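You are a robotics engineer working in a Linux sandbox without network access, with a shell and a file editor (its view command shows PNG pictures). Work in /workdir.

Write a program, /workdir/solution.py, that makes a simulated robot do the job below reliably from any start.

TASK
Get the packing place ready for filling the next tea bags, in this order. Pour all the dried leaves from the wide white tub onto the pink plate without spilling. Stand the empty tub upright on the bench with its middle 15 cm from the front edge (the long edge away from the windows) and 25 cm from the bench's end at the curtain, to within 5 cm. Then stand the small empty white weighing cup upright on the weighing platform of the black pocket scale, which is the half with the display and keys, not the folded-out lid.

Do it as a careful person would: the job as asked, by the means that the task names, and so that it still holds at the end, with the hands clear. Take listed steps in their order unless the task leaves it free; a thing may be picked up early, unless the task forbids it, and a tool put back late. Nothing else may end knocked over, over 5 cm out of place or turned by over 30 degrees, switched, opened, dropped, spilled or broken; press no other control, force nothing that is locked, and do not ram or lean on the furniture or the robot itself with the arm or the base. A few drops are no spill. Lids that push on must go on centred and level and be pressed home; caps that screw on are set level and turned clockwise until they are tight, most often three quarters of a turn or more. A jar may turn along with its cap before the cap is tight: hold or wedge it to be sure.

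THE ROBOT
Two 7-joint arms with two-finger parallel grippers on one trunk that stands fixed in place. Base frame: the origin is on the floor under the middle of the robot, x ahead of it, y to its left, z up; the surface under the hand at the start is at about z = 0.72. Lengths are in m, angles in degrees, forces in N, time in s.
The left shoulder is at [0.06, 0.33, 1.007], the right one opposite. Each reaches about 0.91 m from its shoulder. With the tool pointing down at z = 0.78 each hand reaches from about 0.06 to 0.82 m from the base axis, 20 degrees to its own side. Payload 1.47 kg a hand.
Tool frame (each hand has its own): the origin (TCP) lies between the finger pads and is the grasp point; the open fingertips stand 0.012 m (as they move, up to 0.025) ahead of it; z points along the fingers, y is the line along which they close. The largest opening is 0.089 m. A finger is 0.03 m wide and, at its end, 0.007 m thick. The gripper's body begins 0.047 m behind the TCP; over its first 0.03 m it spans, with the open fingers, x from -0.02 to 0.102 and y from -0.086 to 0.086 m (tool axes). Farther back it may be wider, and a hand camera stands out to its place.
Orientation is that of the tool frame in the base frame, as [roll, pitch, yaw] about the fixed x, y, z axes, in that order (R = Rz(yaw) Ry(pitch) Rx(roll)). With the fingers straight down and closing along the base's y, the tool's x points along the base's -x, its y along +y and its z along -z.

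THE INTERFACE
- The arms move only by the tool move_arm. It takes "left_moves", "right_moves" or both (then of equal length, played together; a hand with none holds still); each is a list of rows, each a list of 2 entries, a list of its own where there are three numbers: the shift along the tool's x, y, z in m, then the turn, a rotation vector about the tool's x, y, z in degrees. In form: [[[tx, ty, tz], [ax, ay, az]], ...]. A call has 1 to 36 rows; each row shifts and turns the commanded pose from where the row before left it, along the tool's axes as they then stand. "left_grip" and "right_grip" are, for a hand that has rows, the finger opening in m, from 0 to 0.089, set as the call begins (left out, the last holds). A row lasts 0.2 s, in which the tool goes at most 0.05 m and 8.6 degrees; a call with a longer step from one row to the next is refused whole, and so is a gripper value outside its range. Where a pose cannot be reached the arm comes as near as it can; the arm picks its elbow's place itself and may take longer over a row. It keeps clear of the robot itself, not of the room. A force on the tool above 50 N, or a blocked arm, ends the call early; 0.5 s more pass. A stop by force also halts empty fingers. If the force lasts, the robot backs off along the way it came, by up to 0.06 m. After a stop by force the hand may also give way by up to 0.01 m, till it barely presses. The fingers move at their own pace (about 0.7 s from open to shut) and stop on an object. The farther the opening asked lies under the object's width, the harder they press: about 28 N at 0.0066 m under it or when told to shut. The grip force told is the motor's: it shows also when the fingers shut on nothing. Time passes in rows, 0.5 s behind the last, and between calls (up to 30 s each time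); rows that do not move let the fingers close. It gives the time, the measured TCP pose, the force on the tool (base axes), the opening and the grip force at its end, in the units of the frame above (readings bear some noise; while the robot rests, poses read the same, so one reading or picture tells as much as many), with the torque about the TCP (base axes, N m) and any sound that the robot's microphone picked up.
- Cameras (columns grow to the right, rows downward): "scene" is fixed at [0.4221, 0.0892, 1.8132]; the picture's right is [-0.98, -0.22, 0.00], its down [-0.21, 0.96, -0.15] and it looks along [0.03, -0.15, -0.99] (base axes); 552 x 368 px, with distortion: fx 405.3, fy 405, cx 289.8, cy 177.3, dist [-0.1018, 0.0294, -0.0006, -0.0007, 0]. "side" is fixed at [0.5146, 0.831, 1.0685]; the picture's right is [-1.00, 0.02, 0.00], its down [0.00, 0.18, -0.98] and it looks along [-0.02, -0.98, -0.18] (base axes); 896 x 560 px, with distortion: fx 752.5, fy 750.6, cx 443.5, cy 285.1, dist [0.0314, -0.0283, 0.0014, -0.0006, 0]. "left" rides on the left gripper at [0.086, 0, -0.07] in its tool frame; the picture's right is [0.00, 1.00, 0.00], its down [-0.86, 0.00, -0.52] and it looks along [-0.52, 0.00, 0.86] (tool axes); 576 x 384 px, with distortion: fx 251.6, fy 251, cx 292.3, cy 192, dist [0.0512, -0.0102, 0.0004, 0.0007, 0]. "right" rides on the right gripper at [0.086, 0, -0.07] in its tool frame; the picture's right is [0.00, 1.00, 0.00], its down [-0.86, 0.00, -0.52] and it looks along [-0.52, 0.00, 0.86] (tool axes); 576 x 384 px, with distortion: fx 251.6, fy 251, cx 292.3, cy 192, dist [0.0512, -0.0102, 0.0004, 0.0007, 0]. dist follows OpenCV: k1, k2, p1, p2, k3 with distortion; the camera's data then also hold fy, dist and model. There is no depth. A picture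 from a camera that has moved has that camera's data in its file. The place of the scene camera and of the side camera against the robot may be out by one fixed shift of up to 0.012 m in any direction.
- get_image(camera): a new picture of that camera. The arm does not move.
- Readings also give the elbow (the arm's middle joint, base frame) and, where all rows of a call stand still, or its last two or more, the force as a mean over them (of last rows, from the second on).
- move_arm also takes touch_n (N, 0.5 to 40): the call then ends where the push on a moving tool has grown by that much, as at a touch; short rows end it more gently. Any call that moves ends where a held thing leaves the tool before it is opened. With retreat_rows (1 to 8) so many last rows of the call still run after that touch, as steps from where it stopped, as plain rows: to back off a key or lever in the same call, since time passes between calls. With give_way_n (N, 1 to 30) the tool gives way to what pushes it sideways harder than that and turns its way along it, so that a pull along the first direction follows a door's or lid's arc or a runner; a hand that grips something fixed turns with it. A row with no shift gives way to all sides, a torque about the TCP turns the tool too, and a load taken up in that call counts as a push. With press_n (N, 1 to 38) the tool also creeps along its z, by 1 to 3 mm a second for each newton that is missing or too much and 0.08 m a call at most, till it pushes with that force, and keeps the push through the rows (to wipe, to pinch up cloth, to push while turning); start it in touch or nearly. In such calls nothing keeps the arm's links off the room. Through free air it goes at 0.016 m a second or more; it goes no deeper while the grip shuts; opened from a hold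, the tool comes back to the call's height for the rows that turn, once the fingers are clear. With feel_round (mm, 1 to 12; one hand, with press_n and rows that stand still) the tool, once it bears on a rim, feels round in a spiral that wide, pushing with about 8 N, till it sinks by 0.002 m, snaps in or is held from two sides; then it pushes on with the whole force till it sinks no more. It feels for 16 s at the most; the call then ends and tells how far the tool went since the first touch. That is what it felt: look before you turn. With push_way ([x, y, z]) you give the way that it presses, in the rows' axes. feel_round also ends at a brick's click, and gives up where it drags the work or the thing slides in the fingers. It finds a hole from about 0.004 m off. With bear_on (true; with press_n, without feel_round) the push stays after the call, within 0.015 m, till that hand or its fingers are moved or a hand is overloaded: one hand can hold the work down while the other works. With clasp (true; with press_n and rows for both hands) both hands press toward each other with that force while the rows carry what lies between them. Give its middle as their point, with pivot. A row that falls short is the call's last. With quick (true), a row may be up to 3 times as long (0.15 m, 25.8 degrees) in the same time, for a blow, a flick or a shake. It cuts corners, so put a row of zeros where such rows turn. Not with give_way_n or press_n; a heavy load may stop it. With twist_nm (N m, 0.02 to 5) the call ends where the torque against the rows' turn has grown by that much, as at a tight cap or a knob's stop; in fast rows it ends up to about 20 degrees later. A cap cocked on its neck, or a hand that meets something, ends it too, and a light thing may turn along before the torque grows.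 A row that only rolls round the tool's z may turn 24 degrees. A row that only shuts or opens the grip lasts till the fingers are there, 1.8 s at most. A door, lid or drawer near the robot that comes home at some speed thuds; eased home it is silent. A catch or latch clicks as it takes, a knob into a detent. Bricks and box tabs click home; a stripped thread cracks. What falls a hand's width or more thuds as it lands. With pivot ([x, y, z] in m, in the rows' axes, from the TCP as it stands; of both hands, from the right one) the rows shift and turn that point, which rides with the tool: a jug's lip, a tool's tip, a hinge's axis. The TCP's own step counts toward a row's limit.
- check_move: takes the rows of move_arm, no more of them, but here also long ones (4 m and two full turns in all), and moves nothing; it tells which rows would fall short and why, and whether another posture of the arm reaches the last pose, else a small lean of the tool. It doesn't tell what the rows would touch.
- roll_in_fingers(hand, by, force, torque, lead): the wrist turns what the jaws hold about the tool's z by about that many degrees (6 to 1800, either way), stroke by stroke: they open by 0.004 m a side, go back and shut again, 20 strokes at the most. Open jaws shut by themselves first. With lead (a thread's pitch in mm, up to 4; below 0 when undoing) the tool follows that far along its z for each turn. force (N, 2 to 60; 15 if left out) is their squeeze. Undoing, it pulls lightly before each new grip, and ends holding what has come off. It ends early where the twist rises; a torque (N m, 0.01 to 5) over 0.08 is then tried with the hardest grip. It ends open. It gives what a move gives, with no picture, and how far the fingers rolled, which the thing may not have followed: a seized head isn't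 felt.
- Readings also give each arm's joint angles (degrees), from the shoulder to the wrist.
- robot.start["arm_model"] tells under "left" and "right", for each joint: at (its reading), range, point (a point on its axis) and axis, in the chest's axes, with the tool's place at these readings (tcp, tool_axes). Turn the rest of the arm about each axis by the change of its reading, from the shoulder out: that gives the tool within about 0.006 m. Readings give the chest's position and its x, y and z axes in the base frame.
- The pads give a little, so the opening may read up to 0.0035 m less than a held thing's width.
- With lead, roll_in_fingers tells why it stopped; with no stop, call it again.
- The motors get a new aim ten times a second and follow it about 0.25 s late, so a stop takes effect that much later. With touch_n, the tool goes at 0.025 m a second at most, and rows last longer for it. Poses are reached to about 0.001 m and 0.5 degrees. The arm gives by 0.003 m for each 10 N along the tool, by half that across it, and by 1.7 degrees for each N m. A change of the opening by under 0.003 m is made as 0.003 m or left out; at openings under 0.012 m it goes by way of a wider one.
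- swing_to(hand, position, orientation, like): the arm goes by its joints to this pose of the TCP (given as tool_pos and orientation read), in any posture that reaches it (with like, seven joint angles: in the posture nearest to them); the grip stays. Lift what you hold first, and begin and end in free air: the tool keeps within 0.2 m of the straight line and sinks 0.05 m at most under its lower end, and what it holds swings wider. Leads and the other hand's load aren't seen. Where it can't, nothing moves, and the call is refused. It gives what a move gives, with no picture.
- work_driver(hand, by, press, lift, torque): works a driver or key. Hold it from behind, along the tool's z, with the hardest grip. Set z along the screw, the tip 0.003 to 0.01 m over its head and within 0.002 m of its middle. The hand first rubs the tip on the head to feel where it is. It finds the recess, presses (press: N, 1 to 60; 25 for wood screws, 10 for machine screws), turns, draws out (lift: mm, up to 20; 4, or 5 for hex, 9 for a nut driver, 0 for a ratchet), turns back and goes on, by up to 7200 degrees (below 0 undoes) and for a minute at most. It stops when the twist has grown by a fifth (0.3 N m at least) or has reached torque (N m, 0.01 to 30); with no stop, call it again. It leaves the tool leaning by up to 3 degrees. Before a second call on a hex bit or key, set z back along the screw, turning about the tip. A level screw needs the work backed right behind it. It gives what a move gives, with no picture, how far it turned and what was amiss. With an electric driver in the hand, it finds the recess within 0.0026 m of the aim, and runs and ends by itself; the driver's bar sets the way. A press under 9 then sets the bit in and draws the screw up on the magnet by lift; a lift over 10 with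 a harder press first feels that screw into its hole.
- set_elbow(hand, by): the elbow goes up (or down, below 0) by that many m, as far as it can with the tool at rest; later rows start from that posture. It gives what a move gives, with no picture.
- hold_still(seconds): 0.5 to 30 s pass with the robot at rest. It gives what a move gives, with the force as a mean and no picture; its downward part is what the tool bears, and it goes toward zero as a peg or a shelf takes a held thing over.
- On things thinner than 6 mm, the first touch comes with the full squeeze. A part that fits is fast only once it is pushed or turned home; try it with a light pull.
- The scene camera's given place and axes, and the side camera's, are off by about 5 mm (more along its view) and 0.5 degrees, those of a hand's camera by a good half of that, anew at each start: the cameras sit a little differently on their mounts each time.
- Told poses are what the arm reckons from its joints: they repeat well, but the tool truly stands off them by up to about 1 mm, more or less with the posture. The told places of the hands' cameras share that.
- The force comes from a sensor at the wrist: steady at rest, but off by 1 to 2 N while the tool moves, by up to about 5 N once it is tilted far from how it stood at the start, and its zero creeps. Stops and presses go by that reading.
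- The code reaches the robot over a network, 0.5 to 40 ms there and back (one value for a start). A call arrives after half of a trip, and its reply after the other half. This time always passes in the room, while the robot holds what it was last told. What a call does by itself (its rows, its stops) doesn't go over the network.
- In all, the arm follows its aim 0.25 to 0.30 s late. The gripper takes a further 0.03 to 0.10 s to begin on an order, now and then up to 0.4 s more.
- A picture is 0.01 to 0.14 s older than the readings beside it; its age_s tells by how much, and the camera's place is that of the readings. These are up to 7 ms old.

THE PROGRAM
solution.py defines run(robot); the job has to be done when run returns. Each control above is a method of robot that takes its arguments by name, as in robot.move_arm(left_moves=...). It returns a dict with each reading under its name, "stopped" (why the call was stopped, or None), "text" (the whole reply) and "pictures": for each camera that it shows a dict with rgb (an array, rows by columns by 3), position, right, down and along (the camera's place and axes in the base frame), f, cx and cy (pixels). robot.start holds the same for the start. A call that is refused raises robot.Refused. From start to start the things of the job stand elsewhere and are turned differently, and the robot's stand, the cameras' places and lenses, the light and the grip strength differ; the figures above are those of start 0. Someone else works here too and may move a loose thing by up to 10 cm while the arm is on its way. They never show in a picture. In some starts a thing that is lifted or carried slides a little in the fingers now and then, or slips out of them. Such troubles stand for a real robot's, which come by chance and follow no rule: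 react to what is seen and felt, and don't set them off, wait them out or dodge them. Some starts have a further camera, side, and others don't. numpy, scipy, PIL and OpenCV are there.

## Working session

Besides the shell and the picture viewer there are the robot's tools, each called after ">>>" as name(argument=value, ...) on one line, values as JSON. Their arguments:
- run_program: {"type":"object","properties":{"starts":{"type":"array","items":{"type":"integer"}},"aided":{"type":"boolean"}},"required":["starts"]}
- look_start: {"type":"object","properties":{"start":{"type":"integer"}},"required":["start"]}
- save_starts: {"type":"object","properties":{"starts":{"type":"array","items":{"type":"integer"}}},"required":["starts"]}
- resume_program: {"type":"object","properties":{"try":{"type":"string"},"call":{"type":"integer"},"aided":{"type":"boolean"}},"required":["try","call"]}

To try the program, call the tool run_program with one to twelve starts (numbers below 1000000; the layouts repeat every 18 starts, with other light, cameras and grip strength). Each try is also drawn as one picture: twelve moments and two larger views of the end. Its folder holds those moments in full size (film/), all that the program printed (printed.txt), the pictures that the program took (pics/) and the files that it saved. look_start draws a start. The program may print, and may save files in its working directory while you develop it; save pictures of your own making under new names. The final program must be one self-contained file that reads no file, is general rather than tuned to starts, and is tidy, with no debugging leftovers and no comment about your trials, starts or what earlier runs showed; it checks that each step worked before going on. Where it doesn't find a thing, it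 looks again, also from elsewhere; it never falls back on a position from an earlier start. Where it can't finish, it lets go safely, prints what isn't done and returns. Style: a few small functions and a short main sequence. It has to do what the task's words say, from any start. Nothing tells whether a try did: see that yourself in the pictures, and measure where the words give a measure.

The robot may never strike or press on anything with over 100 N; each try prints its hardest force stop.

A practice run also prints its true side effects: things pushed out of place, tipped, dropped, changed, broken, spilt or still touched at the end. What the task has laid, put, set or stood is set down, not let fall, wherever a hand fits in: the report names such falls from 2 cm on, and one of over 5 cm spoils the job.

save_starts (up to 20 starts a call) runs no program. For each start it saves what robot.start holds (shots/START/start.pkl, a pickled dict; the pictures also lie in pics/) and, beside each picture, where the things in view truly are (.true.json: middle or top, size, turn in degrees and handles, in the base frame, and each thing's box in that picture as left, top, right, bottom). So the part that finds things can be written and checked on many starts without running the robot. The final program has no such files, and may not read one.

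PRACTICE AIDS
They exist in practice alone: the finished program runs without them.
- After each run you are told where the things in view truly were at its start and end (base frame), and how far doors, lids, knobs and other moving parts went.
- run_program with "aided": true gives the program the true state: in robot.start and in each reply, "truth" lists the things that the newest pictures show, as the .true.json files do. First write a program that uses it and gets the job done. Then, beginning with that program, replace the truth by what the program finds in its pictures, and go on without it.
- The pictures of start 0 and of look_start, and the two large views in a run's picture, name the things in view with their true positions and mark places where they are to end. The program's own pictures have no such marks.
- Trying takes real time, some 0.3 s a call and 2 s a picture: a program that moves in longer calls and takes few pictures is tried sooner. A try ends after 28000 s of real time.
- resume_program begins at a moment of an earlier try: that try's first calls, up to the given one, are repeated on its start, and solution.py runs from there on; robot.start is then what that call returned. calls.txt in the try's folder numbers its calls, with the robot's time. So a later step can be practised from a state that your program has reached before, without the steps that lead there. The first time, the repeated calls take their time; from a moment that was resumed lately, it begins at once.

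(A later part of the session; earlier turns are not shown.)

```bash
cd /workdir && wc -l main.py && cat main.py
```

```text
607 main.py
"""Pour the tub's leaves onto the plate, stand the tub at its place, stand the cup on the scale.

The left hand does the tub and the right hand the cup. Each thing is found by fitting its
outline to a picture. Poses are 4x4 matrices in the base frame; that of a thing is at its foot.
"""
from collections import namedtuple
from contextlib import suppress

import cv2
import numpy as np
from scipy.spatial.transform import Rotation

UP = np.array([0.0, 0.0, 1.0])
BENCH = 0.72
SHOULDERS = {"left": np.array([0.06, 0.33, 1.007]), "right": np.array([0.06, -0.33, 1.007])}
OPEN = 0.089
LIFT = 0.045
TRIES = 5
POUR = "pour the leaves onto the plate"
STAND_TUB = "stand the tub at its place"
STAND_CUP = "stand the cup on the scale"


class Trouble(Exception):
    """A step did not work."""


# ---------------------------------------------------------------- geometry

def heading(degrees):
    angle = np.radians(degrees)
    return np.stack([np.cos(angle), np.sin(angle), 0 * angle], -1)


def turn(axis, degrees):
    return Rotation.from_rotvec(np.multiply(axis, degrees), degrees=True).as_matrix()


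def aim(bearing, lean):
    """Tool axes with the fingers down, leaning towards a bearing, the camera on the upper side."""
    return turn(UP, bearing) @ turn([0, 1, 0], -lean) @ np.diag([1.0, -1.0, -1.0])


def frame(position, axes=np.eye(3)):
    pose = np.eye(4)
    pose[:3, :3], pose[:3, 3] = axes, position
    return pose


def shifted(pose, by):
    return frame(pose[:3, 3] + by, pose[:3, :3])


def placed(pose, points):
    return points @ pose[:3, :3].T + pose[:3, 3]


def apart(a, b):
    """Level distance between two poses."""
    return np.linalg.norm(a[:2, 3] - b[:2, 3])


# ---------------------------------------------------------------- the things' outlines

# Points along the upper and lower edge, the way outwards, and how the colour inside differs.
Outline = namedtuple("Outline", "top foot out tint")
WHITER, BLUER, LIGHTER = np.array([0, 0, 2.5]), np.array([-4, 0, 4]), np.array([1, 1, 1])
RING = heading(np.arange(0, 360, 7.5))


def round_outline(rim, foot, height, tint):
    return Outline(rim * RING + height * UP, foot * RING, RING, np.tile(tint, (len(RING), 1)))


def box_outline(xs, ys, zs, count, tint, sides=(0, 1, 2, 3)):
    corners = np.array([[xs[0], ys[0], 0], [xs[1], ys[0], 0], [xs[1], ys[1], 0], [xs[0], ys[1], 0]])
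    along = np.arange(1, count + 1)[:, None] / (count + 1)
    edge = np.vstack([corners[i] + along * (corners[(i + 1) % 4] - corners[i]) for i in sides])
    out = np.repeat(heading(90.0 * np.array(sides) - 90), count, axis=0)
    return Outline(edge + zs[1] * UP, edge + zs[0] * UP, out, np.tile(tint, (len(edge), 1)))


def lying_cup_outline():
    """The cup on its side, measured from under its rim, with its mouth towards x."""
    box = box_outline((0, 1), (-75, 75), (0, 0), 10, WHITER)
    along, around = box.top[:, :1], box.top[:, 1]
    lying = frame([-0.035, 0, 0.02], turn([0, 1, 0], 77))
    top, foot = (placed(lying, (0.0205 + 0.008 * along) * heading(angle) + 0.036 * along * UP)
                 for angle in (180 - around, around))
    return box._replace(top=top, foot=foot)


TUB = round_outline(0.059, 0.047, 0.056, WHITER)
CUP = round_outline(0.029, 0.022, 0.036, WHITER)
LYING_CUP = lying_cup_outline()
PLATE = round_outline(0.134, 0.09, 0.021, 2 * WHITER)
CORNER = box_outline((0, 0.3), (-0.3, 0), (0, 0), 24, -WHITER, sides=(2, 3))
# Case with lid, keys and display, measured from the middle of the weighing platform.
SCALE = Outline(*map(np.vstack, zip(
    box_outline((-0.031, 0.087), (-0.056, 0.030), (0, 0.0135), 9, BLUER),
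    box_outline((0.011, 0.024), (-0.053, -0.034), (0.012, 0.012), 2, LIGHTER),
    box_outline((-0.023, 0.003), (-0.050, -0.038), (0.012, 0.012), 2, -LIGHTER))))
SCALE_END_FOR_END = frame([0.056, -0.026, 0], turn(UP, 180))
PLATFORM_HEIGHT = 0.018


# ---------------------------------------------------------------- seeing

def pixels(pic, points):
    axes = np.array([pic["right"], pic["down"], pic["along"]])
    x, y, z = np.moveaxis((points - pic["position"]) @ axes.T, -1, 0)
    x, y = x / np.maximum(z, 1e-3), y / np.maximum(z, 1e-3)
    k1, k2, p1, p2, k3 = pic.get("dist", np.zeros(5))
    r2 = np.minimum(x * x + y * y, 2.2)
    gain = 1 + r2 * (k1 + r2 * (k2 + r2 * k3))
    u = pic["cx"] + pic["f"] * (x * gain + 2 * p1 * x * y + p2 * (r2 + 2 * x * x))
    v = pic["cy"] + pic.get("fy", pic["f"]) * (y * gain + 2 * p2 * x * y + p1 * (r2 + 2 * y * y))
    return np.stack([u, v], -1).round().astype(np.int32)


def take_picture(robot, camera):
    """A picture with its log colours, which are NaN wherever nothing is to be read."""
    pic = dict(robot.get_image(camera=camera)["pictures"][camera])
    pic["log"] = np.log(cv2.GaussianBlur(pic["rgb"].astype(np.float32), (0, 0), 0.8) + 12)
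    pic["log"][[0, -1]] = pic["log"][:, [0, -1]] = np.nan
    return pic


def hide(pic, points):
    cv2.fillConvexPoly(pic["log"], cv2.convexHull(pixels(pic, points)), (np.nan,) * 3)


def hide_thing(pic, outline, pose):
    hide(pic, placed(pose, np.vstack([outline.top, outline.foot]) * [1.08, 1.08, 1]))


def colours(pic, points):
    u, v = np.moveaxis(pixels(pic, points), -1, 0)
    rows, columns, _ = pic["log"].shape
    return pic["log"][v.clip(0, rows - 1), u.clip(0, columns - 1)]


def agreement(pic, outline, places, axes, margin):
    """For each pose, how much of the outline shows as an edge in the picture (1 is all)."""
    side = outline.top - outline.foot
    normal = outline.out * side[:, 2:] - UP * (side * outline.out).sum(1, keepdims=True)
    eye = (pic["position"] - places)[:, None] @ axes
    side_shows = ((eye - outline.top) * normal).sum(-1, keepdims=True) > 0
    edge = np.where(side_shows, outline.foot, outline.top) @ axes.swapaxes(1, 2) + places[:, None]
    out = margin * outline.out @ axes.swapaxes(1, 2)
    contrast = np.tanh(((colours(pic, edge - out) - colours(pic, edge + out)) * outline.tint).sum(-1))
    return np.nansum(contrast, 1) / np.maximum(np.isfinite(contrast).sum(1), 0.6 * len(outline.top))


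def fit(pic, outline, pose, shifts, turns=(0, 0, 0), step=0.006):
    """Search from coarse to fine around a pose; gives the best pose and its agreement."""
    size = np.linalg.norm(outline.top, axis=1).mean()
    spans, tolerance = np.r_[shifts, np.radians(turns) * size], step / 2
    while step > 0.0003:
        ticks = [np.arange(-n, n + 1) * step for n in np.ceil(spans / step - 1e-6)]
        grid = np.stack(np.meshgrid(*ticks), -1).reshape(-1, 6)
        places = pose[:3, 3] + grid[:, :3]
        axes = Rotation.from_rotvec(grid[:, 3:] / size).as_matrix() @ pose[:3, :3]
        best = agreement(pic, outline, places, axes, max(0.8 * step, 0.001)).argmax()
        pose, spans, step = frame(places[best], axes[best]), np.minimum(spans, 1.5 * step), step / 2
    return pose, agreement(pic, outline, pose[None, :3, 3], pose[None, :3, :3], tolerance)[0]


def find_standing(pic, outline, near=None):
    """The upright tub or cup, anywhere on the bench or close up near a pose; None if not seen."""
    if near is None:
        pose, score = fit(pic, outline, frame([0.55, -0.08, BENCH]), (0.38, 0.55, 0))
    else:
        pose, score = fit(pic, outline, near, (0.12, 0.12, 0.012))
    return pose if score > 0.8 else None


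def find_lying_cup(pic, point, reach):
    pose, score = fit(pic, LYING_CUP, frame(point), (reach, reach, 0), (0, 0, 180))
    return pose if score > 0.8 else None


def find_plate(pic):
    pose, score = fit(pic, PLATE, frame([0.75, 0.0, BENCH]), (0.25, 0.4, 0), step=0.012)
    return pose if score > 0.6 else None


def find_corner(pic):
    """Where the dark bench's front edge meets its end at the curtain, on the robot's left."""
    pose, score = fit(pic, CORNER, frame([0.33, 0.4, BENCH]), (0.14, 0.2, 0), (0, 0, 3), step=0.012)
    return pose if score > 0.6 else None


def fit_scale(pic, near):
    return fit(pic, SCALE, near, (0.012, 0.012, 0.012), (0, 0, 8))


def find_scale(pic):
    """The scale, if its keys and display tell its weighing half clearly from its lid."""
    rough = fit(pic, SCALE, frame([0.68, -0.15, BENCH]), (0.33, 0.3, 0), (0, 0, 180), step=0.012)[0]
    fits = fit_scale(pic, rough), fit_scale(pic, rough @ SCALE_END_FOR_END)
    (_, worse), (pose, score) = sorted(fits, key=lambda result: result[1])
    return pose if score > max(0.6, worse + 0.12) else None


def leaves_in(pic, tub):
    """Whether anything leaf green shows through the tub's mouth."""
    mouth = np.vstack([RING * radius for radius in np.arange(0.002, 0.048, 0.002)]) + TUB.top[0] * UP
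    green = colours(pic, placed(tub, mouth)) @ [0, 1, -1]
    return np.sum(green > np.nanpercentile(green, 25) + 0.15) >= 2


# ---------------------------------------------------------------- moving

def stretch(hand, pose):
    """How far the wrist has to be from its shoulder for this pose of the tool."""
    back = pose[:3, 3] - 0.247 * pose[:3, 2] - SHOULDERS[hand]
    along = back @ pose[:3, 2]
    return np.hypot(along, np.linalg.norm(back - along * pose[:3, 2]) - 0.076)


class Arm:
    def __init__(self, robot, hand):
        self.robot, self.hand, self.reading = robot, hand, robot.start
        self.outward = 1 if hand == "left" else -1
        self.taken_at = None

    @property
    def pose(self):
        axes = Rotation.from_euler("xyz", self.reading[self.hand + "_orientation"], degrees=True)
        return frame(self.reading[self.hand + "_tool_pos"], axes.as_matrix())

    @property
    def width(self):
        return self.reading[self.hand + "_gripper_width"]

    @property
    def holding(self):
        return self.reading[self.hand + "_grasp_force"] > 1.0 and self.width > 0.002

    def rows(self, poses, step, angle):
        rows, now = [], self.pose
        for pose in poses:
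            axes, shift = now[:3, :3], pose[:3, 3] - now[:3, 3]
            spin = Rotation.from_matrix(axes.T @ pose[:3, :3]).as_rotvec(degrees=True)
            count = int(max(np.linalg.norm(shift) / step, np.linalg.norm(spin) / angle)) + 1
            for i in range(count):
                rows.append([(shift @ axes @ turn(spin, i / count) / count).tolist(), (spin / count).tolist()])
            now = pose
        return rows

    def go(self, *poses, step=0.03, angle=6, touch=None):
        """Move straight through the poses; gives whether it ended early at a touch of that force."""
        rows, options = self.rows(poses, step, angle), {"touch_n": touch} if touch else {}
        for i in range(0, len(rows), 36):
            held = self.holding
            self.reading = self.robot.move_arm(**{self.hand + "_moves": rows[i:i + 36]}, **options)
            stopped = self.reading["stopped"]
            if held and not self.holding:
                raise Trouble("the held thing slipped out of the fingers")
            if stopped and touch and "asked" in stopped:
                return True
            if stopped:
                raise Trouble(stopped)
        if np.linalg.norm(self.pose[:3, 3] - poses[-1][:3, 3]) > 0.008:
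            raise Trouble(f"the {self.hand} arm fell short")
        return False

    def swing(self, pose):
        """Go through free air, into the posture with the elbow up and the wrist unwound."""
        wrist = placed(pose, np.array([-0.076, 0, -0.247])) - SHOULDERS[self.hand]
        bearing, yaw = np.degrees([np.arctan2(wrist[1], wrist[0]), np.arctan2(pose[0, 1], -pose[1, 1])])
        like = [-self.outward * bearing, 20, 0, 110, 0, 30, (self.outward * (yaw - bearing) + 180) % 360 - 180]
        angles = Rotation.from_matrix(pose[:3, :3]).as_euler("xyz", degrees=True)
        try:
            self.reading = self.robot.swing_to(hand=self.hand, position=pose[:3, 3].tolist(),
                                               orientation=angles.tolist(), like=like)
        except self.robot.Refused:
            self.go(pose)
        if self.reading["stopped"]:
            raise Trouble(self.reading["stopped"])

    def grip(self, width):
        self.reading = self.robot.move_arm(**{self.hand + "_moves": [[[0, 0, 0], [0, 0, 0]]],
                                              self.hand + "_grip": width})

    def squeeze(self, width):
        self.grip(width)
        if not self.holding:
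            raise Trouble("the fingers closed on nothing")

    def raise_elbow(self):
        with suppress(self.robot.Refused):
            self.reading = self.robot.set_elbow(hand=self.hand, by=0.2)

    def rise(self, height=BENCH + 0.17):
        if self.pose[2, 3] < height - 0.01:
            self.go(shifted(self.pose, UP * (height - self.pose[2, 3])))

    def park(self):
        self.rise()
        self.swing(frame([0.40, 0.46 * self.outward, 1.05], aim(0, 20)))

    def look(self):
        """A picture from the hand's camera, with the fingers masked out."""
        pic = take_picture(self.robot, self.hand)
        finger = np.array([[x, y, z] for x in (-0.017, 0.017)
                           for y, z in ((-0.001, 0), (0.01, 0), (-0.001, -0.07), (0.03, -0.07))])
        finger += [0, self.width / 2, 0.027 - 0.15 * self.width]
        for side in (-1, 1):
            hide(pic, placed(self.pose, finger * [1, side, 1]))
        return pic

    def seek(self, name, finder, views):
        """Look from one view after another, last through the scene camera, till the thing is found."""
        self.rise()
        for x, y, z, lean in views:
            self.swing(frame([x, y * self.outward, z], aim(0, lean)))
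            pose = finder(self.look())
            if pose is not None:
                return pose
        self.park()
        pose = finder(take_picture(self.robot, "scene"))
        if pose is None:
            raise Trouble(f"the {name} was not found")
        return pose


# Tool places (y towards the hand's own side) and leans for looking at the bench's front and back.
FRONT_VIEWS = [(0.44, 0.12, 1.12, 10), (0.42, -0.08, 1.05, 15), (0.40, 0.32, 1.05, 15), (0.60, 0.05, 1.08, 25)]
BACK_VIEWS = [(0.62, 0.08, 1.05, 32), (0.68, 0.0, 1.0, 35), (0.48, 0.1, 1.0, 28)]


def close_in(arm, outline, foot, grasp_at):
    """Come down on a standing thing in stages, aiming anew at each; gives its pose at the grasp."""
    stages, stage = (0.09, 0.04, 0.0), 0
    for _ in range(12):
        grasp = grasp_at(foot)
        if stage == 2 and arm.go(grasp, step=0.01, touch=4):
            stage = 0
            arm.go(shifted(arm.pose, UP * stages[0]))
        elif stage < 2:
            arm.go(shifted(grasp, UP * stages[stage]))
        seen = find_standing(arm.look(), outline, foot)
        if seen is None:
            break
        moved, foot = apart(seen, foot), seen
        if stage == 2 and moved < 0.007:
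            return foot
        if stage == 2:
            arm.go(shifted(arm.pose, UP * stages[1]))
        stage = stage + 1 if moved < 0.007 else int(moved < 0.02)
    raise Trouble("the thing to be picked up is not where it was seen")


def lift(arm, outline, foot, width):
    """Close on a thing and lift it; gives how it lies in the tool's frame."""
    held, arm.taken_at = np.linalg.inv(arm.pose) @ foot, arm.pose
    arm.squeeze(width)
    arm.go(shifted(arm.pose, UP * LIFT), step=0.015)
    return see_held(arm, outline, held)[0]


def see_held(arm, outline, held):
    """How a held thing lies in the tool's frame now, and the picture; a deep slide is a trouble."""
    pic = arm.look()
    tilt = 12 if outline is TUB else 0
    pose, score = fit(pic, outline, arm.pose @ held, (0.012, 0.012, 0.012), (tilt, tilt, 0))
    if score < 0.65:
        return held, pic
    if (arm.pose @ held - pose)[2, 3] > 0.009:
        raise Trouble("the held thing is sliding out of the fingers")
    return np.linalg.inv(arm.pose) @ pose, pic


def set_down(arm, height):
    """Lower the hand to about this height, till the held thing bears; let go and draw back."""
    below = shifted(arm.pose, UP * (height - 0.02 - arm.pose[2, 3]))
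    for _ in range(3):
        with suppress(Trouble):
            if not arm.holding or arm.go(below, step=0.0025, touch=2):
                break
    arm.grip(min(arm.width + 0.03, OPEN))
    arm.go(shifted(arm.pose, UP * 0.04 - 0.04 * arm.pose[:3, 2]), step=0.008)


def let_go(arm):
    """Set a held thing down where it was taken, or else where the hand gets to, and clear the hand."""
    if arm.holding:
        drawn_back = shifted(arm.pose, UP * 0.015 - arm.pose[:3, 2] * [0.1, 0.1, 0])
        with suppress(Trouble):
            arm.go(drawn_back, shifted(arm.taken_at, UP * LIFT), step=0.015, angle=4)
    if arm.holding:
        set_down(arm, arm.taken_at[2, 3])
    arm.rise()


# ---------------------------------------------------------------- the tub

# The rim is pinched at one side, the fingers along the wall; the leaves leave on the other side.
PINCH_BEARING = -58
PINCH_SIDE, POUR_AXIS = heading(PINCH_BEARING), heading(PINCH_BEARING - 90)
PINCH = frame(0.0565 * PINCH_SIDE + 0.055 * UP, turn(POUR_AXIS, -15) @ aim(PINCH_BEARING + 90, 0))
LIP = -0.059 * PINCH_SIDE + 0.056 * UP


def pinch_at(foot):
    """The pinch of a standing tub, turned round it as far as is needed to be in easy reach."""
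    for by in range(0, -150, -5):
        pose = frame([*foot[:2, 3], BENCH], turn(UP, by)) @ PINCH
        if stretch("left", pose) < 0.61:
            break
    return pose


def pouring_pose(plate, tilt):
    """The tool's pose at a tilt of the tub: the lip comes in low over the plate as the tub tips."""
    back = (SHOULDERS["left"] - plate[:3, 3]) * [1, 1, 0]
    lip = plate[:3, 3] + back / np.linalg.norm(back) * np.interp(
        tilt, [20, 40, 50, 60, 70], [0.22, 0.11, 0.07, 0.04, 0.01])
    lip[2] = BENCH + np.interp(tilt, [20, 50, 70, 100, 110, 120, 130], [0.1, 0.08, 0.06, 0.055, 0.06, 0.08, 0.12])
    axes = turn(POUR_AXIS, tilt)
    return frame(lip - axes @ LIP, axes) @ PINCH


def pick_tub(arm):
    foot = arm.seek("tub", lambda pic: find_standing(pic, TUB), FRONT_VIEWS)
    arm.swing(shifted(pinch_at(foot), UP * 0.13))
    arm.grip(0.045)
    return lift(arm, TUB, close_in(arm, TUB, foot, pinch_at), 0)


def tip(arm, plate):
    """Tip the tub slowly past level over the plate, and back whatever happens."""
    try:
        for tilts, angle in (((30, 40, 50, 60), 4), ((70, 80, 90), 2), ((100, 110, 120, 125), 1.5)):
            arm.raise_elbow()
            arm.go(*[pouring_pose(plate, tilt) for tilt in tilts], step=0.02, angle=angle)
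    finally:
        reached = np.degrees(np.arccos(np.clip(arm.pose[2, :3] @ PINCH[2, :3], -1, 1)))
        arm.go(*[pouring_pose(plate, tilt) for tilt in range(120, 10, -10) if tilt < reached + 5], angle=5)


def pour(arm, held, plate):
    """Pour the held tub out onto the plate, till it is seen to be empty."""
    arm.go(pouring_pose(plate, 20), step=0.025, angle=4)
    held, pic = see_held(arm, TUB, held)
    hide_thing(pic, TUB, arm.pose @ held)
    if fit(pic, PLATE, plate, (0.012, 0.012, 0), step=0.012)[1] < 0.33:
        raise Trouble("the plate is not where it was seen")
    for _ in range(3):
        tip(arm, plate)
        held, pic = see_held(arm, TUB, held)
        if not leaves_in(pic, arm.pose @ held):
            return
    raise Trouble("leaves stay in the tub")


def stand_tub(arm, goal):
    arm.go(shifted(pinch_at(goal), UP * LIFT))
    set_down(arm, pinch_at(goal)[2, 3])
    foot = find_standing(arm.look(), TUB, goal)
    if foot is None or apart(foot, goal) > 0.025:
        raise Trouble("the tub does not stand at its place")


def tub_job(arm, to_do):
    plate = arm.seek("plate", find_plate, BACK_VIEWS) if POUR in to_do else None
    goal = arm.seek("bench's corner", find_corner, FRONT_VIEWS) @ frame([0.15, -0.25, 0])
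    held = pick_tub(arm)
    if POUR in to_do:
        pour(arm, held, plate)
        to_do.remove(POUR)
    stand_tub(arm, goal)
    to_do.remove(STAND_TUB)


# ---------------------------------------------------------------- the cup

CUP_GRIP = 0.054  # A little under the rim's width: a light squeeze for a thin cup.
APPROACH = -35    # Coming in from the left keeps the wrist away from the tall sack.


def cup_grasp(foot, lean):
    """The grasp of a cup with its foot at this point, from a bearing that the arm reaches with ease."""
    def strain(option):
        bearing, pose = option
        cramped, far = 0.30 - stretch("right", shifted(pose, UP * 0.1)), stretch("right", pose) - 0.642
        return abs(bearing - APPROACH) + 1e4 * max(cramped, far, 0)
    return min(((bearing, frame(foot + 0.031 * UP - 0.004 * heading(bearing), aim(bearing, lean)))
                for bearing in range(0, -140, -5)), key=strain)[1]


def resting_point(pose, scale):
    """The point under a pose at which a cup would stand: on the scale or on the bench."""
    local = (np.linalg.inv(scale) @ pose)[:2, 3]
    on_scale = np.all((SCALE.top.min(0)[:2] < local) & (local < SCALE.top.max(0)[:2]))
    return np.array([*pose[:2, 3], BENCH + on_scale * PLATFORM_HEIGHT])


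def lean_for(point):
    """The least lean of the hand with which it reaches a cup standing at this point."""
    return next((lean for lean in (35, 45) if stretch("right", cup_grasp(point, lean)) < 0.625), 60)


def pick_cup(arm, scale, lean):
    def grasp_at(foot):
        return cup_grasp(resting_point(foot, scale), lean)
    foot = arm.seek("cup", lambda pic: find_standing(pic, CUP), FRONT_VIEWS)
    arm.swing(shifted(grasp_at(foot), UP * 0.13))
    arm.grip(OPEN)
    return lift(arm, CUP, close_in(arm, CUP, foot, grasp_at), CUP_GRIP)


def see_scale(pic, scale, cup):
    """The scale's pose in a close picture in which the cup hides part of it."""
    hide_thing(pic, CUP, cup)
    scale, score = fit_scale(pic, scale)
    if score < 0.7:
        raise Trouble("the scale is not where it was seen")
    return scale


def stand_cup(arm, held, scale, lean):
    """Carry the cup to the scale, looking at both on the way in, and stand it on the platform."""
    above = UP * (LIFT - PLATFORM_HEIGHT)
    for short, step in ((0.11, 0.02), (0.06, 0.008)):
        way_point = resting_point(scale, scale) + above - short * heading(APPROACH)
        arm.go(cup_grasp(way_point, lean), step=step, angle=4)
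        held, pic = see_held(arm, CUP, held)
        scale = see_scale(pic, scale, arm.pose @ held)
    pose = cup_grasp(resting_point(scale, scale), lean)
    pose = shifted(pose, (scale - pose @ held)[:3, 3] * [1, 1, 0])
    arm.go(shifted(pose, above), step=0.005, angle=2)
    set_down(arm, pose[2, 3])
    pic = arm.look()
    cup, score = fit(pic, CUP, shifted(scale, UP * PLATFORM_HEIGHT), (0.024, 0.024, 0.012))
    if score < 0.55 or apart(cup, see_scale(pic, scale, cup)) > 0.008:
        raise Trouble("the cup does not stand on the platform")


def lying_grasp(cup):
    """The grasp of a lying cup from above its foot, leaning outwards as far as the reach needs."""
    out = (cup[:3, 3] - SHOULDERS["right"]) * [1, 1, 0]
    for lean in range(0, 50, 10):
        axes = turn(np.cross(out, UP) / np.linalg.norm(out), lean) @ cup[:3, :3] @ aim(0, -20)
        pose = frame(placed(cup, np.array([-0.005, 0, 0.031])), axes)
        if stretch("right", pose) < 0.62:
            break
    return pose


def right_cup(arm, near, scale):
    """If the cup lies on its side near a pose, stand it up again where it was taken."""
    arm.grip(OPEN)
    cup = near
    for height, reach in ((0.22, 0.15), (0.13, 0.024)):
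        point = resting_point(cup, scale)
        arm.swing(shifted(cup_grasp(point, lean_for(point)), UP * height))
        cup = find_lying_cup(arm.look(), point, reach)
        if cup is None:
            return
    arm.swing(shifted(lying_grasp(cup), UP * 0.11))
    arm.go(lying_grasp(cup), step=0.01, touch=3)
    arm.squeeze(CUP_GRIP)
    arm.go(shifted(arm.pose, UP * 0.09), step=0.015)
    arm.swing(shifted(arm.taken_at, UP * 0.09))
    set_down(arm, arm.taken_at[2, 3])
    if find_standing(arm.look(), CUP, frame(resting_point(arm.taken_at, scale))) is None:
        raise Trouble("the cup has fallen over")


def cup_job(arm, to_do):
    left_off_at = arm.pose
    scale = arm.seek("scale", find_scale, BACK_VIEWS)
    if arm.taken_at is not None:
        right_cup(arm, left_off_at, scale)
    lean = lean_for(resting_point(scale, scale))
    held = pick_cup(arm, scale, lean)
    stand_cup(arm, held, scale, lean)
    to_do.remove(STAND_CUP)


# ---------------------------------------------------------------- the whole job

def persist(job, arm, to_do):
    """Do a job; after a trouble, let go safely and begin it again with a fresh look."""
    for tries_left in reversed(range(TRIES)):
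        try:
            return job(arm, to_do)
        except (Trouble, arm.robot.Refused):
            let_go(arm)
            if not tries_left:
                raise


def run(robot):
    left, right = Arm(robot, "left"), Arm(robot, "right")
    to_do = [POUR, STAND_TUB, STAND_CUP]
    try:
        right.park()
        persist(tub_job, left, to_do)
        left.park()
        persist(cup_job, right, to_do)
        right.rise()
    except (Trouble, robot.Refused) as problem:
        print(f"Stopped: {problem}. Not done: {'; '.join(to_do) or 'raise the hand'}.")
```

```bash
cd /workdir && cat harness.py drop.py rep.py rr.py; cat runs/020_start228/out.txt | head -120; ls runs | tail -12
```

```text
# ================= development harness (not part of the final program)
import pickle as _pk, traceback as _tb, sys as _sys
_LOG, _TH, _OUT = [], {}, []
_NAMES = {id(v): k for k, v in list(globals().items()) if isinstance(v, Outline)}
_JOB = {'leaf tub': 'tub', 'weighing cup': 'cup', 'plastic plate': 'plate', 'scale platform': 'scale'}
def _where():
    return '>'.join(f.name for f in _tb.extract_stack()[:-2] if f.filename == _where.__code__.co_filename and not f.name.startswith('_') and f.name not in ('run', '<lambda>', '<genexpr>', '<module>', 'take_picture', 'call', 'persist', 'tub_job', 'cup_job'))
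def _truth(r):
    for t in (r.get('truth') or []):
        n = t['name']
        if n in _JOB:
            c = lambda t: np.array(t.get('centre', t.get('top')))
            a = _TH.get(n)
            if a is None or np.linalg.norm(c(a) - c(t)) > 0.0015 or a.get('tilt') != t.get('tilt'):
                _OUT.append('      TRUE %s %s yaw %s tilt %s' % (_JOB[n], c(t), t['yaw'], t.get('tilt')))
        _TH[n] = t
class _Proxy:
    def __init__(s, robot): s._r = robot; s.start = robot.start; s.Refused = robot.Refused; s._last = robot.start; s._n = 0; _truth(robot.start)
    def __getattr__(s, name):
        def call(**kw):
            w = _where(); s._n += 1
            try: r = getattr(s._r, name)(**kw)
            except s.Refused as e:
                _OUT.append('%d %s %s REFUSED %s' % (s._n, w, name, e)); raise
            if name == 'get_image':
                _OUT.append('%d %s pic#%d' % (s._n, w, len(_LOG))); _truth(r); c = kw['camera']; h = c if c in ('left', 'right') else 'left'
                ax = Rotation.from_euler('xyz', s._last[h + '_orientation'], degrees=True).as_matrix()
                _LOG.append(dict(tag=w, cam=c, pic=r['pictures'][c], pose=frame(s._last[h + '_tool_pos'], ax), width=s._last[h + '_gripper_width'], truth=dict(_TH), fits=[], t=s._last['time']))
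            elif name != 'check_move':
                s._last = r; h = kw.get('hand') or ('left' if 'left_moves' in kw else 'right')
                _OUT.append('%d %s t%.1f %s p%s q%s F%s w%s g%s %s %s' % (s._n, w, r['time'], h[0], r[h + '_tool_pos'], np.round(r[h + '_joint angles']).astype(int).tolist(), r[h + '_wrist_force'], r[h + '_gripper_width'], r[h + '_grasp_force'], r['stopped'] or '', r.get('sound') or r.get('sounds') or ''))
            return r
        return call
_fit = fit
def fit(pic, outline, *a, **k):
    pose, score = _fit(pic, outline, *a, **k); n = _NAMES.get(id(outline), '?')
    _LOG[-1]['fits'].append((n, pose, score))
    _OUT.append('      fit %s %s tilt %.0f yaw %.0f score %.2f' % (n, pose[:3, 3].round(4), np.degrees(np.arccos(min(1, pose[2, 2]))), np.degrees(np.arctan2(pose[1, 0], pose[0, 0])), score))
    return pose, score
_init = Trouble.__init__
def _tinit(s, *a): _init(s, *a); _OUT.append('   TROUBLE %s %s' % (_where(), a))
Trouble.__init__ = _tinit
_run = run
def run(robot):
    try: _run(_Proxy(robot))
    except Exception:
        _OUT.append(_tb.format_exc()); raise
    finally:
        for l in _LOG: l['pic'] = {k: v for k, v in l['pic'].items()}
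        _pk.dump(_LOG, open('log.pkl', 'wb')); open('out.txt', 'w').write('\n'.join(_OUT) + '\n')

# ================= development only: skip the tub and tip the cup out of the hand once
_rng = np.random.default_rng()
_stand_cup, _dropped = stand_cup, []
def tub_job(arm, to_do):
    to_do.remove(POUR); to_do.remove(STAND_TUB)
def stand_cup(arm, held, scale, lean):
    if _dropped: return _stand_cup(arm, held, scale, lean)
    _dropped.append(1)
    goal = cup_grasp(resting_point(scale, scale) + UP * 0.03 - 0.06 * heading(APPROACH), lean)
    u = _rng.uniform(0.1, 0.9)
    p = arm.pose[:3, 3] * (1 - u) + goal[:3, 3] * u
    base = cup_grasp(np.array([p[0], p[1], BENCH + 0.045]), lean)
    arm.go(base); b0 = _rng.uniform(-150, 100)
    for _ in range(2000):
        az = _rng.uniform(0, 360); R = turn(heading(az), _rng.uniform(68, 85)) @ turn(UP, _rng.uniform(-100, 130)) @ base[:3, :3]
        T = frame(base[:3, 3], R)
        body = placed(T, np.array([[x, y, -0.047] for x in (-0.02, 0.102) for y in (-0.086, 0.086)]))
        if 0.3 < stretch('right', T) < 0.63 and R[2, 2] < -0.35 and body[:, 2].min() > BENCH + 0.03 and placed(T, np.array([0, 0, -0.25]))[1] > -0.3: break
    arm.go(shifted(base, UP * 0.08))
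    with suppress(Trouble): arm.swing(shifted(T, UP * 0.08)); arm.go(T)
    arm.grip(OPEN)
    with suppress(Trouble): arm.go(shifted(arm.pose, UP * 0.08))
    _OUT.append('   DROPPED u %.2f az %.0f' % (u, az))
    raise Trouble('dev drop')
import sys,glob,pickle,re,numpy as np
np.set_printoptions(suppress=True)
c=lambda t:np.array(t.get('centre',t.get('top')))
for d in sorted(glob.glob('runs/%s*'%sys.argv[1]),key=lambda d:int(d.split('start')[1])):
    try:L=pickle.load(open(d+'/log.pkl','rb'))
    except Exception: print(d,'no log');continue
    out=open(d+'/out.txt').read();T=L[-1]['truth'];s=d[5:]+' L%d'%(int(d.split('start')[1])%18)
    if 'leaf tub' in T:
        b=c(T['packing bench']);s+=' tub%s cup%s'%(np.round((c(T['leaf tub'])-b-[-0.205,0.41,0])[:2]*1000).astype(int),np.round((c(T['weighing cup'])-c(T['scale platform']))*1000).astype(int))
        for n,cam,tags in(('leaf tub','left',('pick_tub>see_held','pour>see_held')),('weighing cup','right',('pick_cup>see_held','stand_cup>see_held'))):
            h=[np.linalg.inv(l['pose'])[:3]@np.r_[c(l['truth'][n]),1] for l in L if 'see_held' in l['tag'] and l['cam']==cam]
            if h: s+=' slide %d'%max(np.linalg.norm(x-h[0])*1000 for x in h)
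    best={}
    for l in L:
        for n in {f[0] for f in l['fits']}:
            k=n+('h' if 'see_held' in l['tag'] and n!='SCALE' else '');best[k]=min(best.get(k,1),max(f[2] for f in l['fits'] if f[0]==n))
    s+=' '+' '.join('%s%.2f'%(k[:2]+k[-1].islower()*'h',v) for k,v in sorted(best.items()))
    print(s,'t%d'%L[-1]['t'])
    for l in out.split('\n'):
        if 'TROUBLE' in l or 'REFUSED' in l or 'Error' in l: print('     ',l[:170])
import sys,glob
for d in sorted(glob.glob('runs/%s*'%sys.argv[1])):
    print(d[5:]);on=0
    for l in open(d+'/out.txt'):
        if 'DROPPED' in l: on=1
        if on and ('TRUE cup' in l and ' 0.78' not in l[-30:]) or on and any(k in l for k in('LYING','TROUBLE','REFUSED','Error','DROPPED')) and 'dev drop' not in l or on and 'right_cup' in l and 'stopped' in l: print('  ',l.strip()[:150])
      TRUE tub [0.506 0.291 0.748] yaw 0.0 tilt 0
      TRUE plate [0.765 0.11  0.734] yaw -90.0 tilt 0
      TRUE cup [0.533 0.025 0.738] yaw -86.0 tilt 0
      TRUE scale [ 0.747 -0.108  0.74 ] yaw -72.0 tilt None
1 park>swing t3.1 r p[0.3997, -0.4605, 1.0503] q[-24, -38, -1, 142, 9, 57, -29] F[-0.3, 0.1, -0.1] w0.0889 g0.1  
2 park>swing t6.1 l p[0.4, 0.4603, 1.0497] q[-25, -38, 0, 142, 10, 57, -30] F[0.0, 0.3, 0.4] w0.0889 g0.0  
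3 seek>swing t9.0 r p[0.6197, -0.0811, 1.0497] q[44, 6, -18, 107, -19, 40, 39] F[-0.2, 0.2, -0.1] w0.0889 g0.0  
4 seek>look pic#0
      fit SCALE [ 0.7505 -0.1132  0.72  ] tilt 0 yaw -73 score 0.94
      fit SCALE [ 0.7498 -0.1129  0.7294] tilt 0 yaw -73 score 0.90
      fit SCALE [ 0.741  -0.174   0.7294] tilt 0 yaw 107 score 0.59
5 pick_cup>seek>swing t12.8 r p[0.4405, -0.1195, 1.1193] q[19, -15, 11, 110, -2, 76, 30] F[-0.3, 0.0, 0.1] w0.0889 g0.1  
6 pick_cup>seek>look pic#1
      fit CUP [0.5361 0.0235 0.72  ] tilt 0 yaw 0 score 0.96
7 pick_cup>swing t15.5 r p[0.5331, 0.0256, 0.8812] q[70, 28, -26, 103, -30, 50, 102] F[0.4, 0.5, 0.3] w0.0889 g0.0  
8 pick_cup>grip t16.3 r p[0.5332, 0.0255, 0.881] q[70, 28, -26, 103, -30, 50, 102] F[0.1, 0.5, 0.0] w0.0889 g0.0  
9 pick_cup>close_in>go t17.2 r p[0.5328, 0.0265, 0.8409] q[69, 32, -25, 104, -30, 46, 104] F[-0.2, 0.5, 0.3] w0.0889 g0.1  
10 pick_cup>close_in>look pic#2
      fit CUP [0.5327 0.0213 0.7279] tilt 0 yaw 0 score 0.99
11 pick_cup>close_in>go t18.5 r p[0.5296, 0.0227, 0.7902] q[68, 38, -25, 105, -31, 40, 108] F[0.0, 0.7, 0.2] w0.0889 g0.1  
12 pick_cup>close_in>look pic#3
      fit CUP [0.5327 0.0213 0.7275] tilt 0 yaw 0 score 0.99
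13 pick_cup>close_in>go t20.9 r p[0.5293, 0.024, 0.7514] q[68, 43, -25, 104, -31, 37, 110] F[0.2, 0.5, 0.4] w0.0889 g0.0  
14 pick_cup>close_in>look pic#4
      fit CUP [0.5327 0.0216 0.7264] tilt 0 yaw 0 score 0.98
15 pick_cup>lift>squeeze>grip t22.1 r p[0.5291, 0.0237, 0.7518] q[68, 42, -25, 105, -32, 36, 111] F[0.1, 0.8, 0.3] w0.0555 g5.2  
16 pick_cup>lift>go t23.5 r p[0.5288, 0.024, 0.7959] q[69, 37, -26, 105, -32, 41, 108] F[-0.2, 0.1, 0.0] w0.0555 g5.5  
17 pick_cup>lift>see_held>look pic#5
      TRUE cup [0.532 0.022 0.782] yaw -85.0 tilt 0
      fit CUP [0.5318 0.0183 0.7698] tilt 1 yaw 0 score 0.88
18 stand_cup>go t25.7 r p[0.6186, -0.0291, 0.796] q[57, 42, -25, 98, -29, 37, 97] F[0.0, 0.4, -0.1] w0.0555 g5.5  
19 stand_cup>go t27.6 r p[0.6192, -0.0296, 0.8761] q[58, 33, -25, 97, -29, 44, 92] F[0.0, 0.4, -0.2] w0.0555 g5.5  
20 stand_cup>swing t31.2 r p[0.6189, -0.0287, 0.8756] q[-4, 65, 42, 50, 5, 90, 72] F[-0.6, -0.9, -0.1] w0.0555 g5.2  
21 stand_cup>go t32.5 r p[0.6174, -0.0294, 0.7952] q[-4, 70, 39, 53, 5, 83, 68] F[-0.5, -1.0, -0.1] w0.0555 g5.5  
22 stand_cup>grip t33.7 r p[0.6186, -0.0288, 0.7965] q[-3, 71, 39, 52, 4, 83, 68] F[-0.3, -1.3, 0.3] w0.0889 g0.1  
23 stand_cup>go t34.8 r p[0.6185, -0.0298, 0.8769] q[-4, 64, 40, 51, 7, 90, 72] F[-0.3, -1.1, 0.4] w0.0889 g0.0  
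   DROPPED u 0.55 az 41
   TROUBLE stand_cup ('dev drop',)
24 let_go>rise>go t35.7 r p[0.6183, -0.0299, 0.8893] q[-3, 64, 40, 50, 7, 91, 73] F[-0.4, -1.2, 0.1] w0.0889 g0.0  
25 seek>swing t37.8 r p[0.6194, -0.0794, 1.0495] q[45, 7, -18, 107, -19, 40, 40] F[-0.1, 0.3, -0.4] w0.0889 g0.0  
26 seek>look pic#6
      TRUE cup [0.604 0.04  0.748] yaw -147.0 tilt 77
      fit SCALE [ 0.7509 -0.1132  0.72  ] tilt 0 yaw -73 score 0.95
      fit SCALE [ 0.7505 -0.1129  0.726 ] tilt 0 yaw -74 score 0.89
      fit SCALE [ 0.7399 -0.1736  0.7301] tilt 0 yaw 108 score 0.59
27 right_cup>grip t40.5 r p[0.6196, -0.0793, 1.0496] q[45, 7, -18, 107, -19, 40, 40] F[-0.1, 0.1, -0.5] w0.0889 g0.1  
28 right_cup>swing t42.4 r p[0.6148, -0.0271, 0.9712] q[56, 26, -22, 92, -29, 56, 87] F[0.1, 0.4, 0.1] w0.0889 g0.0  
29 right_cup>look pic#7
      fit LYING_CUP [0.5988 0.056  0.72  ] tilt 0 yaw 107 score 0.94
30 right_cup>swing t46.3 r p[0.5964, 0.0573, 0.8811] q[61, 40, -21, 84, -26, 55, 95] F[0.1, 0.5, 0.1] w0.0889 g0.0  
31 right_cup>look pic#8
      fit LYING_CUP [0.5992 0.0526 0.72  ] tilt 0 yaw 109 score 0.85
32 right_cup>swing t51.1 r p[0.6009, 0.0481, 0.8605] q[50, 53, -17, 58, -5, 77, -68] F[0.2, 0.5, 0.4] w0.0889 g0.0  
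33 right_cup>go t56.1 r p[0.6004, 0.0481, 0.7584] q[50, 60, -15, 62, -6, 66, -66] F[0.4, 0.4, 1.1] w0.0889 g0.3 stopped in row 11 (right hand): the force on the tool changed by as much as was asked; the commanded pose now lies on the row's line, as far along as the tool got 
34 right_cup>squeeze>grip t57.7 r p[0.602, 0.0484, 0.7624] q[50, 60, -15, 62, -6, 66, -65] F[1.0, 1.2, 4.9] w0.0555 g6.2  
35 right_cup>go t59.4 r p[0.6011, 0.0476, 0.848] q[49, 54, -15, 59, -7, 76, -68] F[0.0, 0.4, 0.1] w0.0555 g4.9  
36 right_cup>swing t63.5 r p[0.5296, 0.024, 0.8412] q[72, 32, -29, 105, -28, 45, 103] F[0.2, 0.5, 0.0] w0.0555 g5.3  
37 right_cup>set_down>go t71.1 r p[0.529, 0.0242, 0.7601] q[70, 42, -28, 104, -28, 37, 108] F[0.2, 0.3, 0.2] w0.0551 g5.0 stopped in row 35 (right hand): the force on the tool changed by as much as was asked; the commanded pose now lies on the row's line, as far along as the tool got 
38 right_cup>set_down>grip t72.3 r p[0.529, 0.0242, 0.7602] q[70, 42, -28, 104, -28, 37, 108] F[0.1, 0.2, 0.2] w0.0847 g0.0  
39 right_cup>set_down>go t74.8 r p[0.5097, 0.0373, 0.8334] q[74, 33, -28, 105, -29, 46, 105] F[0.1, 0.2, 0.2] w0.0847 g0.1  
40 right_cup>look pic#9
      TRUE plate [0.747 0.11  0.734] yaw -86.0 tilt 0
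      TRUE cup [0.529 0.028 0.738] yaw 97.0 tilt 0
      fit CUP [0.5286 0.0248 0.7297] tilt 0 yaw 0 score 0.98
41 pick_cup>seek>rise>go t76.1 r p[0.5108, 0.0368, 0.8897] q[74, 27, -28, 104, -29, 52, 102] F[0.1, 0.4, 0.3] w0.0847 g0.0  
42 pick_cup>seek>swing t78.2 r p[0.4394, -0.1204, 1.1202] q[19, -16, 10, 110, -2, 76, 30] F[-0.4, 0.3, 0.0] w0.0847 g0.0  
43 pick_cup>seek>look pic#10
      fit CUP [0.5324 0.0276 0.72  ] tilt 0 yaw 0 score 0.97
44 pick_cup>swing t80.7 r p[0.5294, 0.0296, 0.8802] q[70, 28, -25, 103, -30, 51, 102] F[0.0, 0.4, 0.1] w0.0847 g0.0  
45 pick_cup>grip t81.4 r p[0.5294, 0.0295, 0.8805] q[70, 28, -25, 103, -30, 50, 102] F[-0.1, 0.3, 0.4] w0.0889 g0.1  
46 pick_cup>close_in>go t82.4 r p[0.5287, 0.0306, 0.8411] q[69, 32, -25, 104, -31, 46, 105] F[0.4, 0.4, 0.4] w0.0889 g0.0  
47 pick_cup>close_in>look pic#11
      fit CUP [0.5294 0.025  0.729 ] tilt 0 yaw 0 score 0.99
48 pick_cup>close_in>go t83.5 r p[0.5257, 0.0268, 0.7914] q[69, 37, -25, 105, -32, 41, 108] F[-0.1, 0.5, 0.4] w0.0889 g0.1  
49 pick_cup>close_in>look pic#12
      fit CUP [0.5286 0.0246 0.7268] tilt 0 yaw 0 score 0.99
50 pick_cup>close_in>go t85.8 r p[0.5254, 0.0275, 0.7512] q[68, 42, -24, 104, -32, 37, 111] F[0.4, 0.6, 0.4] w0.0889 g0.1  
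51 pick_cup>close_in>look pic#13
      fit CUP [0.5286 0.0254 0.726 ] tilt 0 yaw 0 score 0.98
52 pick_cup>lift>squeeze>grip t86.9 r p[0.5253, 0.0272, 0.7509] q[68, 42, -24, 104, -32, 37, 111] F[0.4, 0.5, 0.2] w0.0551 g2.7  
53 pick_cup>lift>go t88.3 r p[0.5251, 0.0268, 0.7956] q[69, 37, -25, 105, -32, 41, 108] F[0.0, 0.2, -0.4] w0.0551 g3.4  
54 pick_cup>lift>see_held>look pic#14
      TRUE cup [0.528 0.025 0.783] yaw 98.0 tilt 0
      fit CUP [0.5268 0.0214 0.77  ] tilt 0 yaw 0 score 0.84
55 stand_cup>stand_cup>go t90.5 r p[0.6571, -0.0476, 0.7951] q[52, 45, -24, 93, -28, 36, 93] F[-0.1, 0.6, -0.3] w0.0551 g3.0  
56 stand_cup>stand_cup>see_held>look pic#15
      TRUE cup [ 0.659 -0.049  0.782] yaw 98.0 tilt 0
      fit CUP [ 0.6584 -0.0531  0.7703] tilt 0 yaw 0 score 0.62
      fit SCALE [ 0.7471 -0.1117  0.7327] tilt 0 yaw -73 score 0.93
57 stand_cup>stand_cup>go t92.5 r p[0.6947, -0.0752, 0.7967] q[46, 48, -23, 88, -27, 35, 88] F[0.3, 0.5, 0.4] w0.0551 g2.1  
58 stand_cup>stand_cup>see_held>look pic#16
      TRUE cup [ 0.697 -0.077  0.784] yaw 98.0 tilt 0
      fit CUP [ 0.696  -0.0807  0.7711] tilt 0 yaw 0 score 0.75
      fit SCALE [ 0.7464 -0.1117  0.7331] tilt 0 yaw -73 score 0.92
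59 stand_cup>stand_cup>go t95.6 r p[0.7449, -0.1067, 0.796] q[39, 53, -21, 78, -24, 36, 81] F[-0.2, 0.1, 0.1] w0.0551 g2.3  
60 stand_cup>stand_cup>set_down>go t98.6 r p[0.7455, -0.1066, 0.7704] q[39, 56, -22, 78, -24, 34, 82] F[-0.2, 0.4, 0.0] w0.0551 g2.1 stopped in row 12 (right hand): the force on the tool changed by as much as was asked; the commanded pose now lies on the row's line, as far along as the tool got 
61 stand_cup>stand_cup>set_down>grip t99.8 r p[0.7456, -0.1067, 0.7704] q[39, 56, -22, 78, -24, 34, 82] F[-0.1, 0.4, 0.0] w0.0847 g0.1  
62 stand_cup>stand_cup>set_down>go t102.3 r p[0.7262, -0.0941, 0.8435] q[42, 46, -22, 82, -24, 40, 81] F[0.1, 0.2, -0.2] w0.0847 g0.0  
63 stand_cup>stand_cup>look pic#17
      TRUE cup [ 0.748 -0.108  0.758] yaw 98.0 tilt 0
      fit CUP [ 0.7475 -0.1114  0.7477] tilt 0 yaw -73 score 0.94
      fit SCALE [ 0.7475 -0.1121  0.7316] tilt 0 yaw -73 score 0.93
64 rise>go t103.4 r p[0.726, -0.093, 0.8905] q[42, 42, -22, 81, -24, 45, 78] F[0.3, 0.3, -0.3] w0.0847 g0.1  
019_start219
019_start220
019_start221
019_start222
019_start223
020_start225
020_start226
020_start227
020_start228
020_start229
020_start230
020_start231
```

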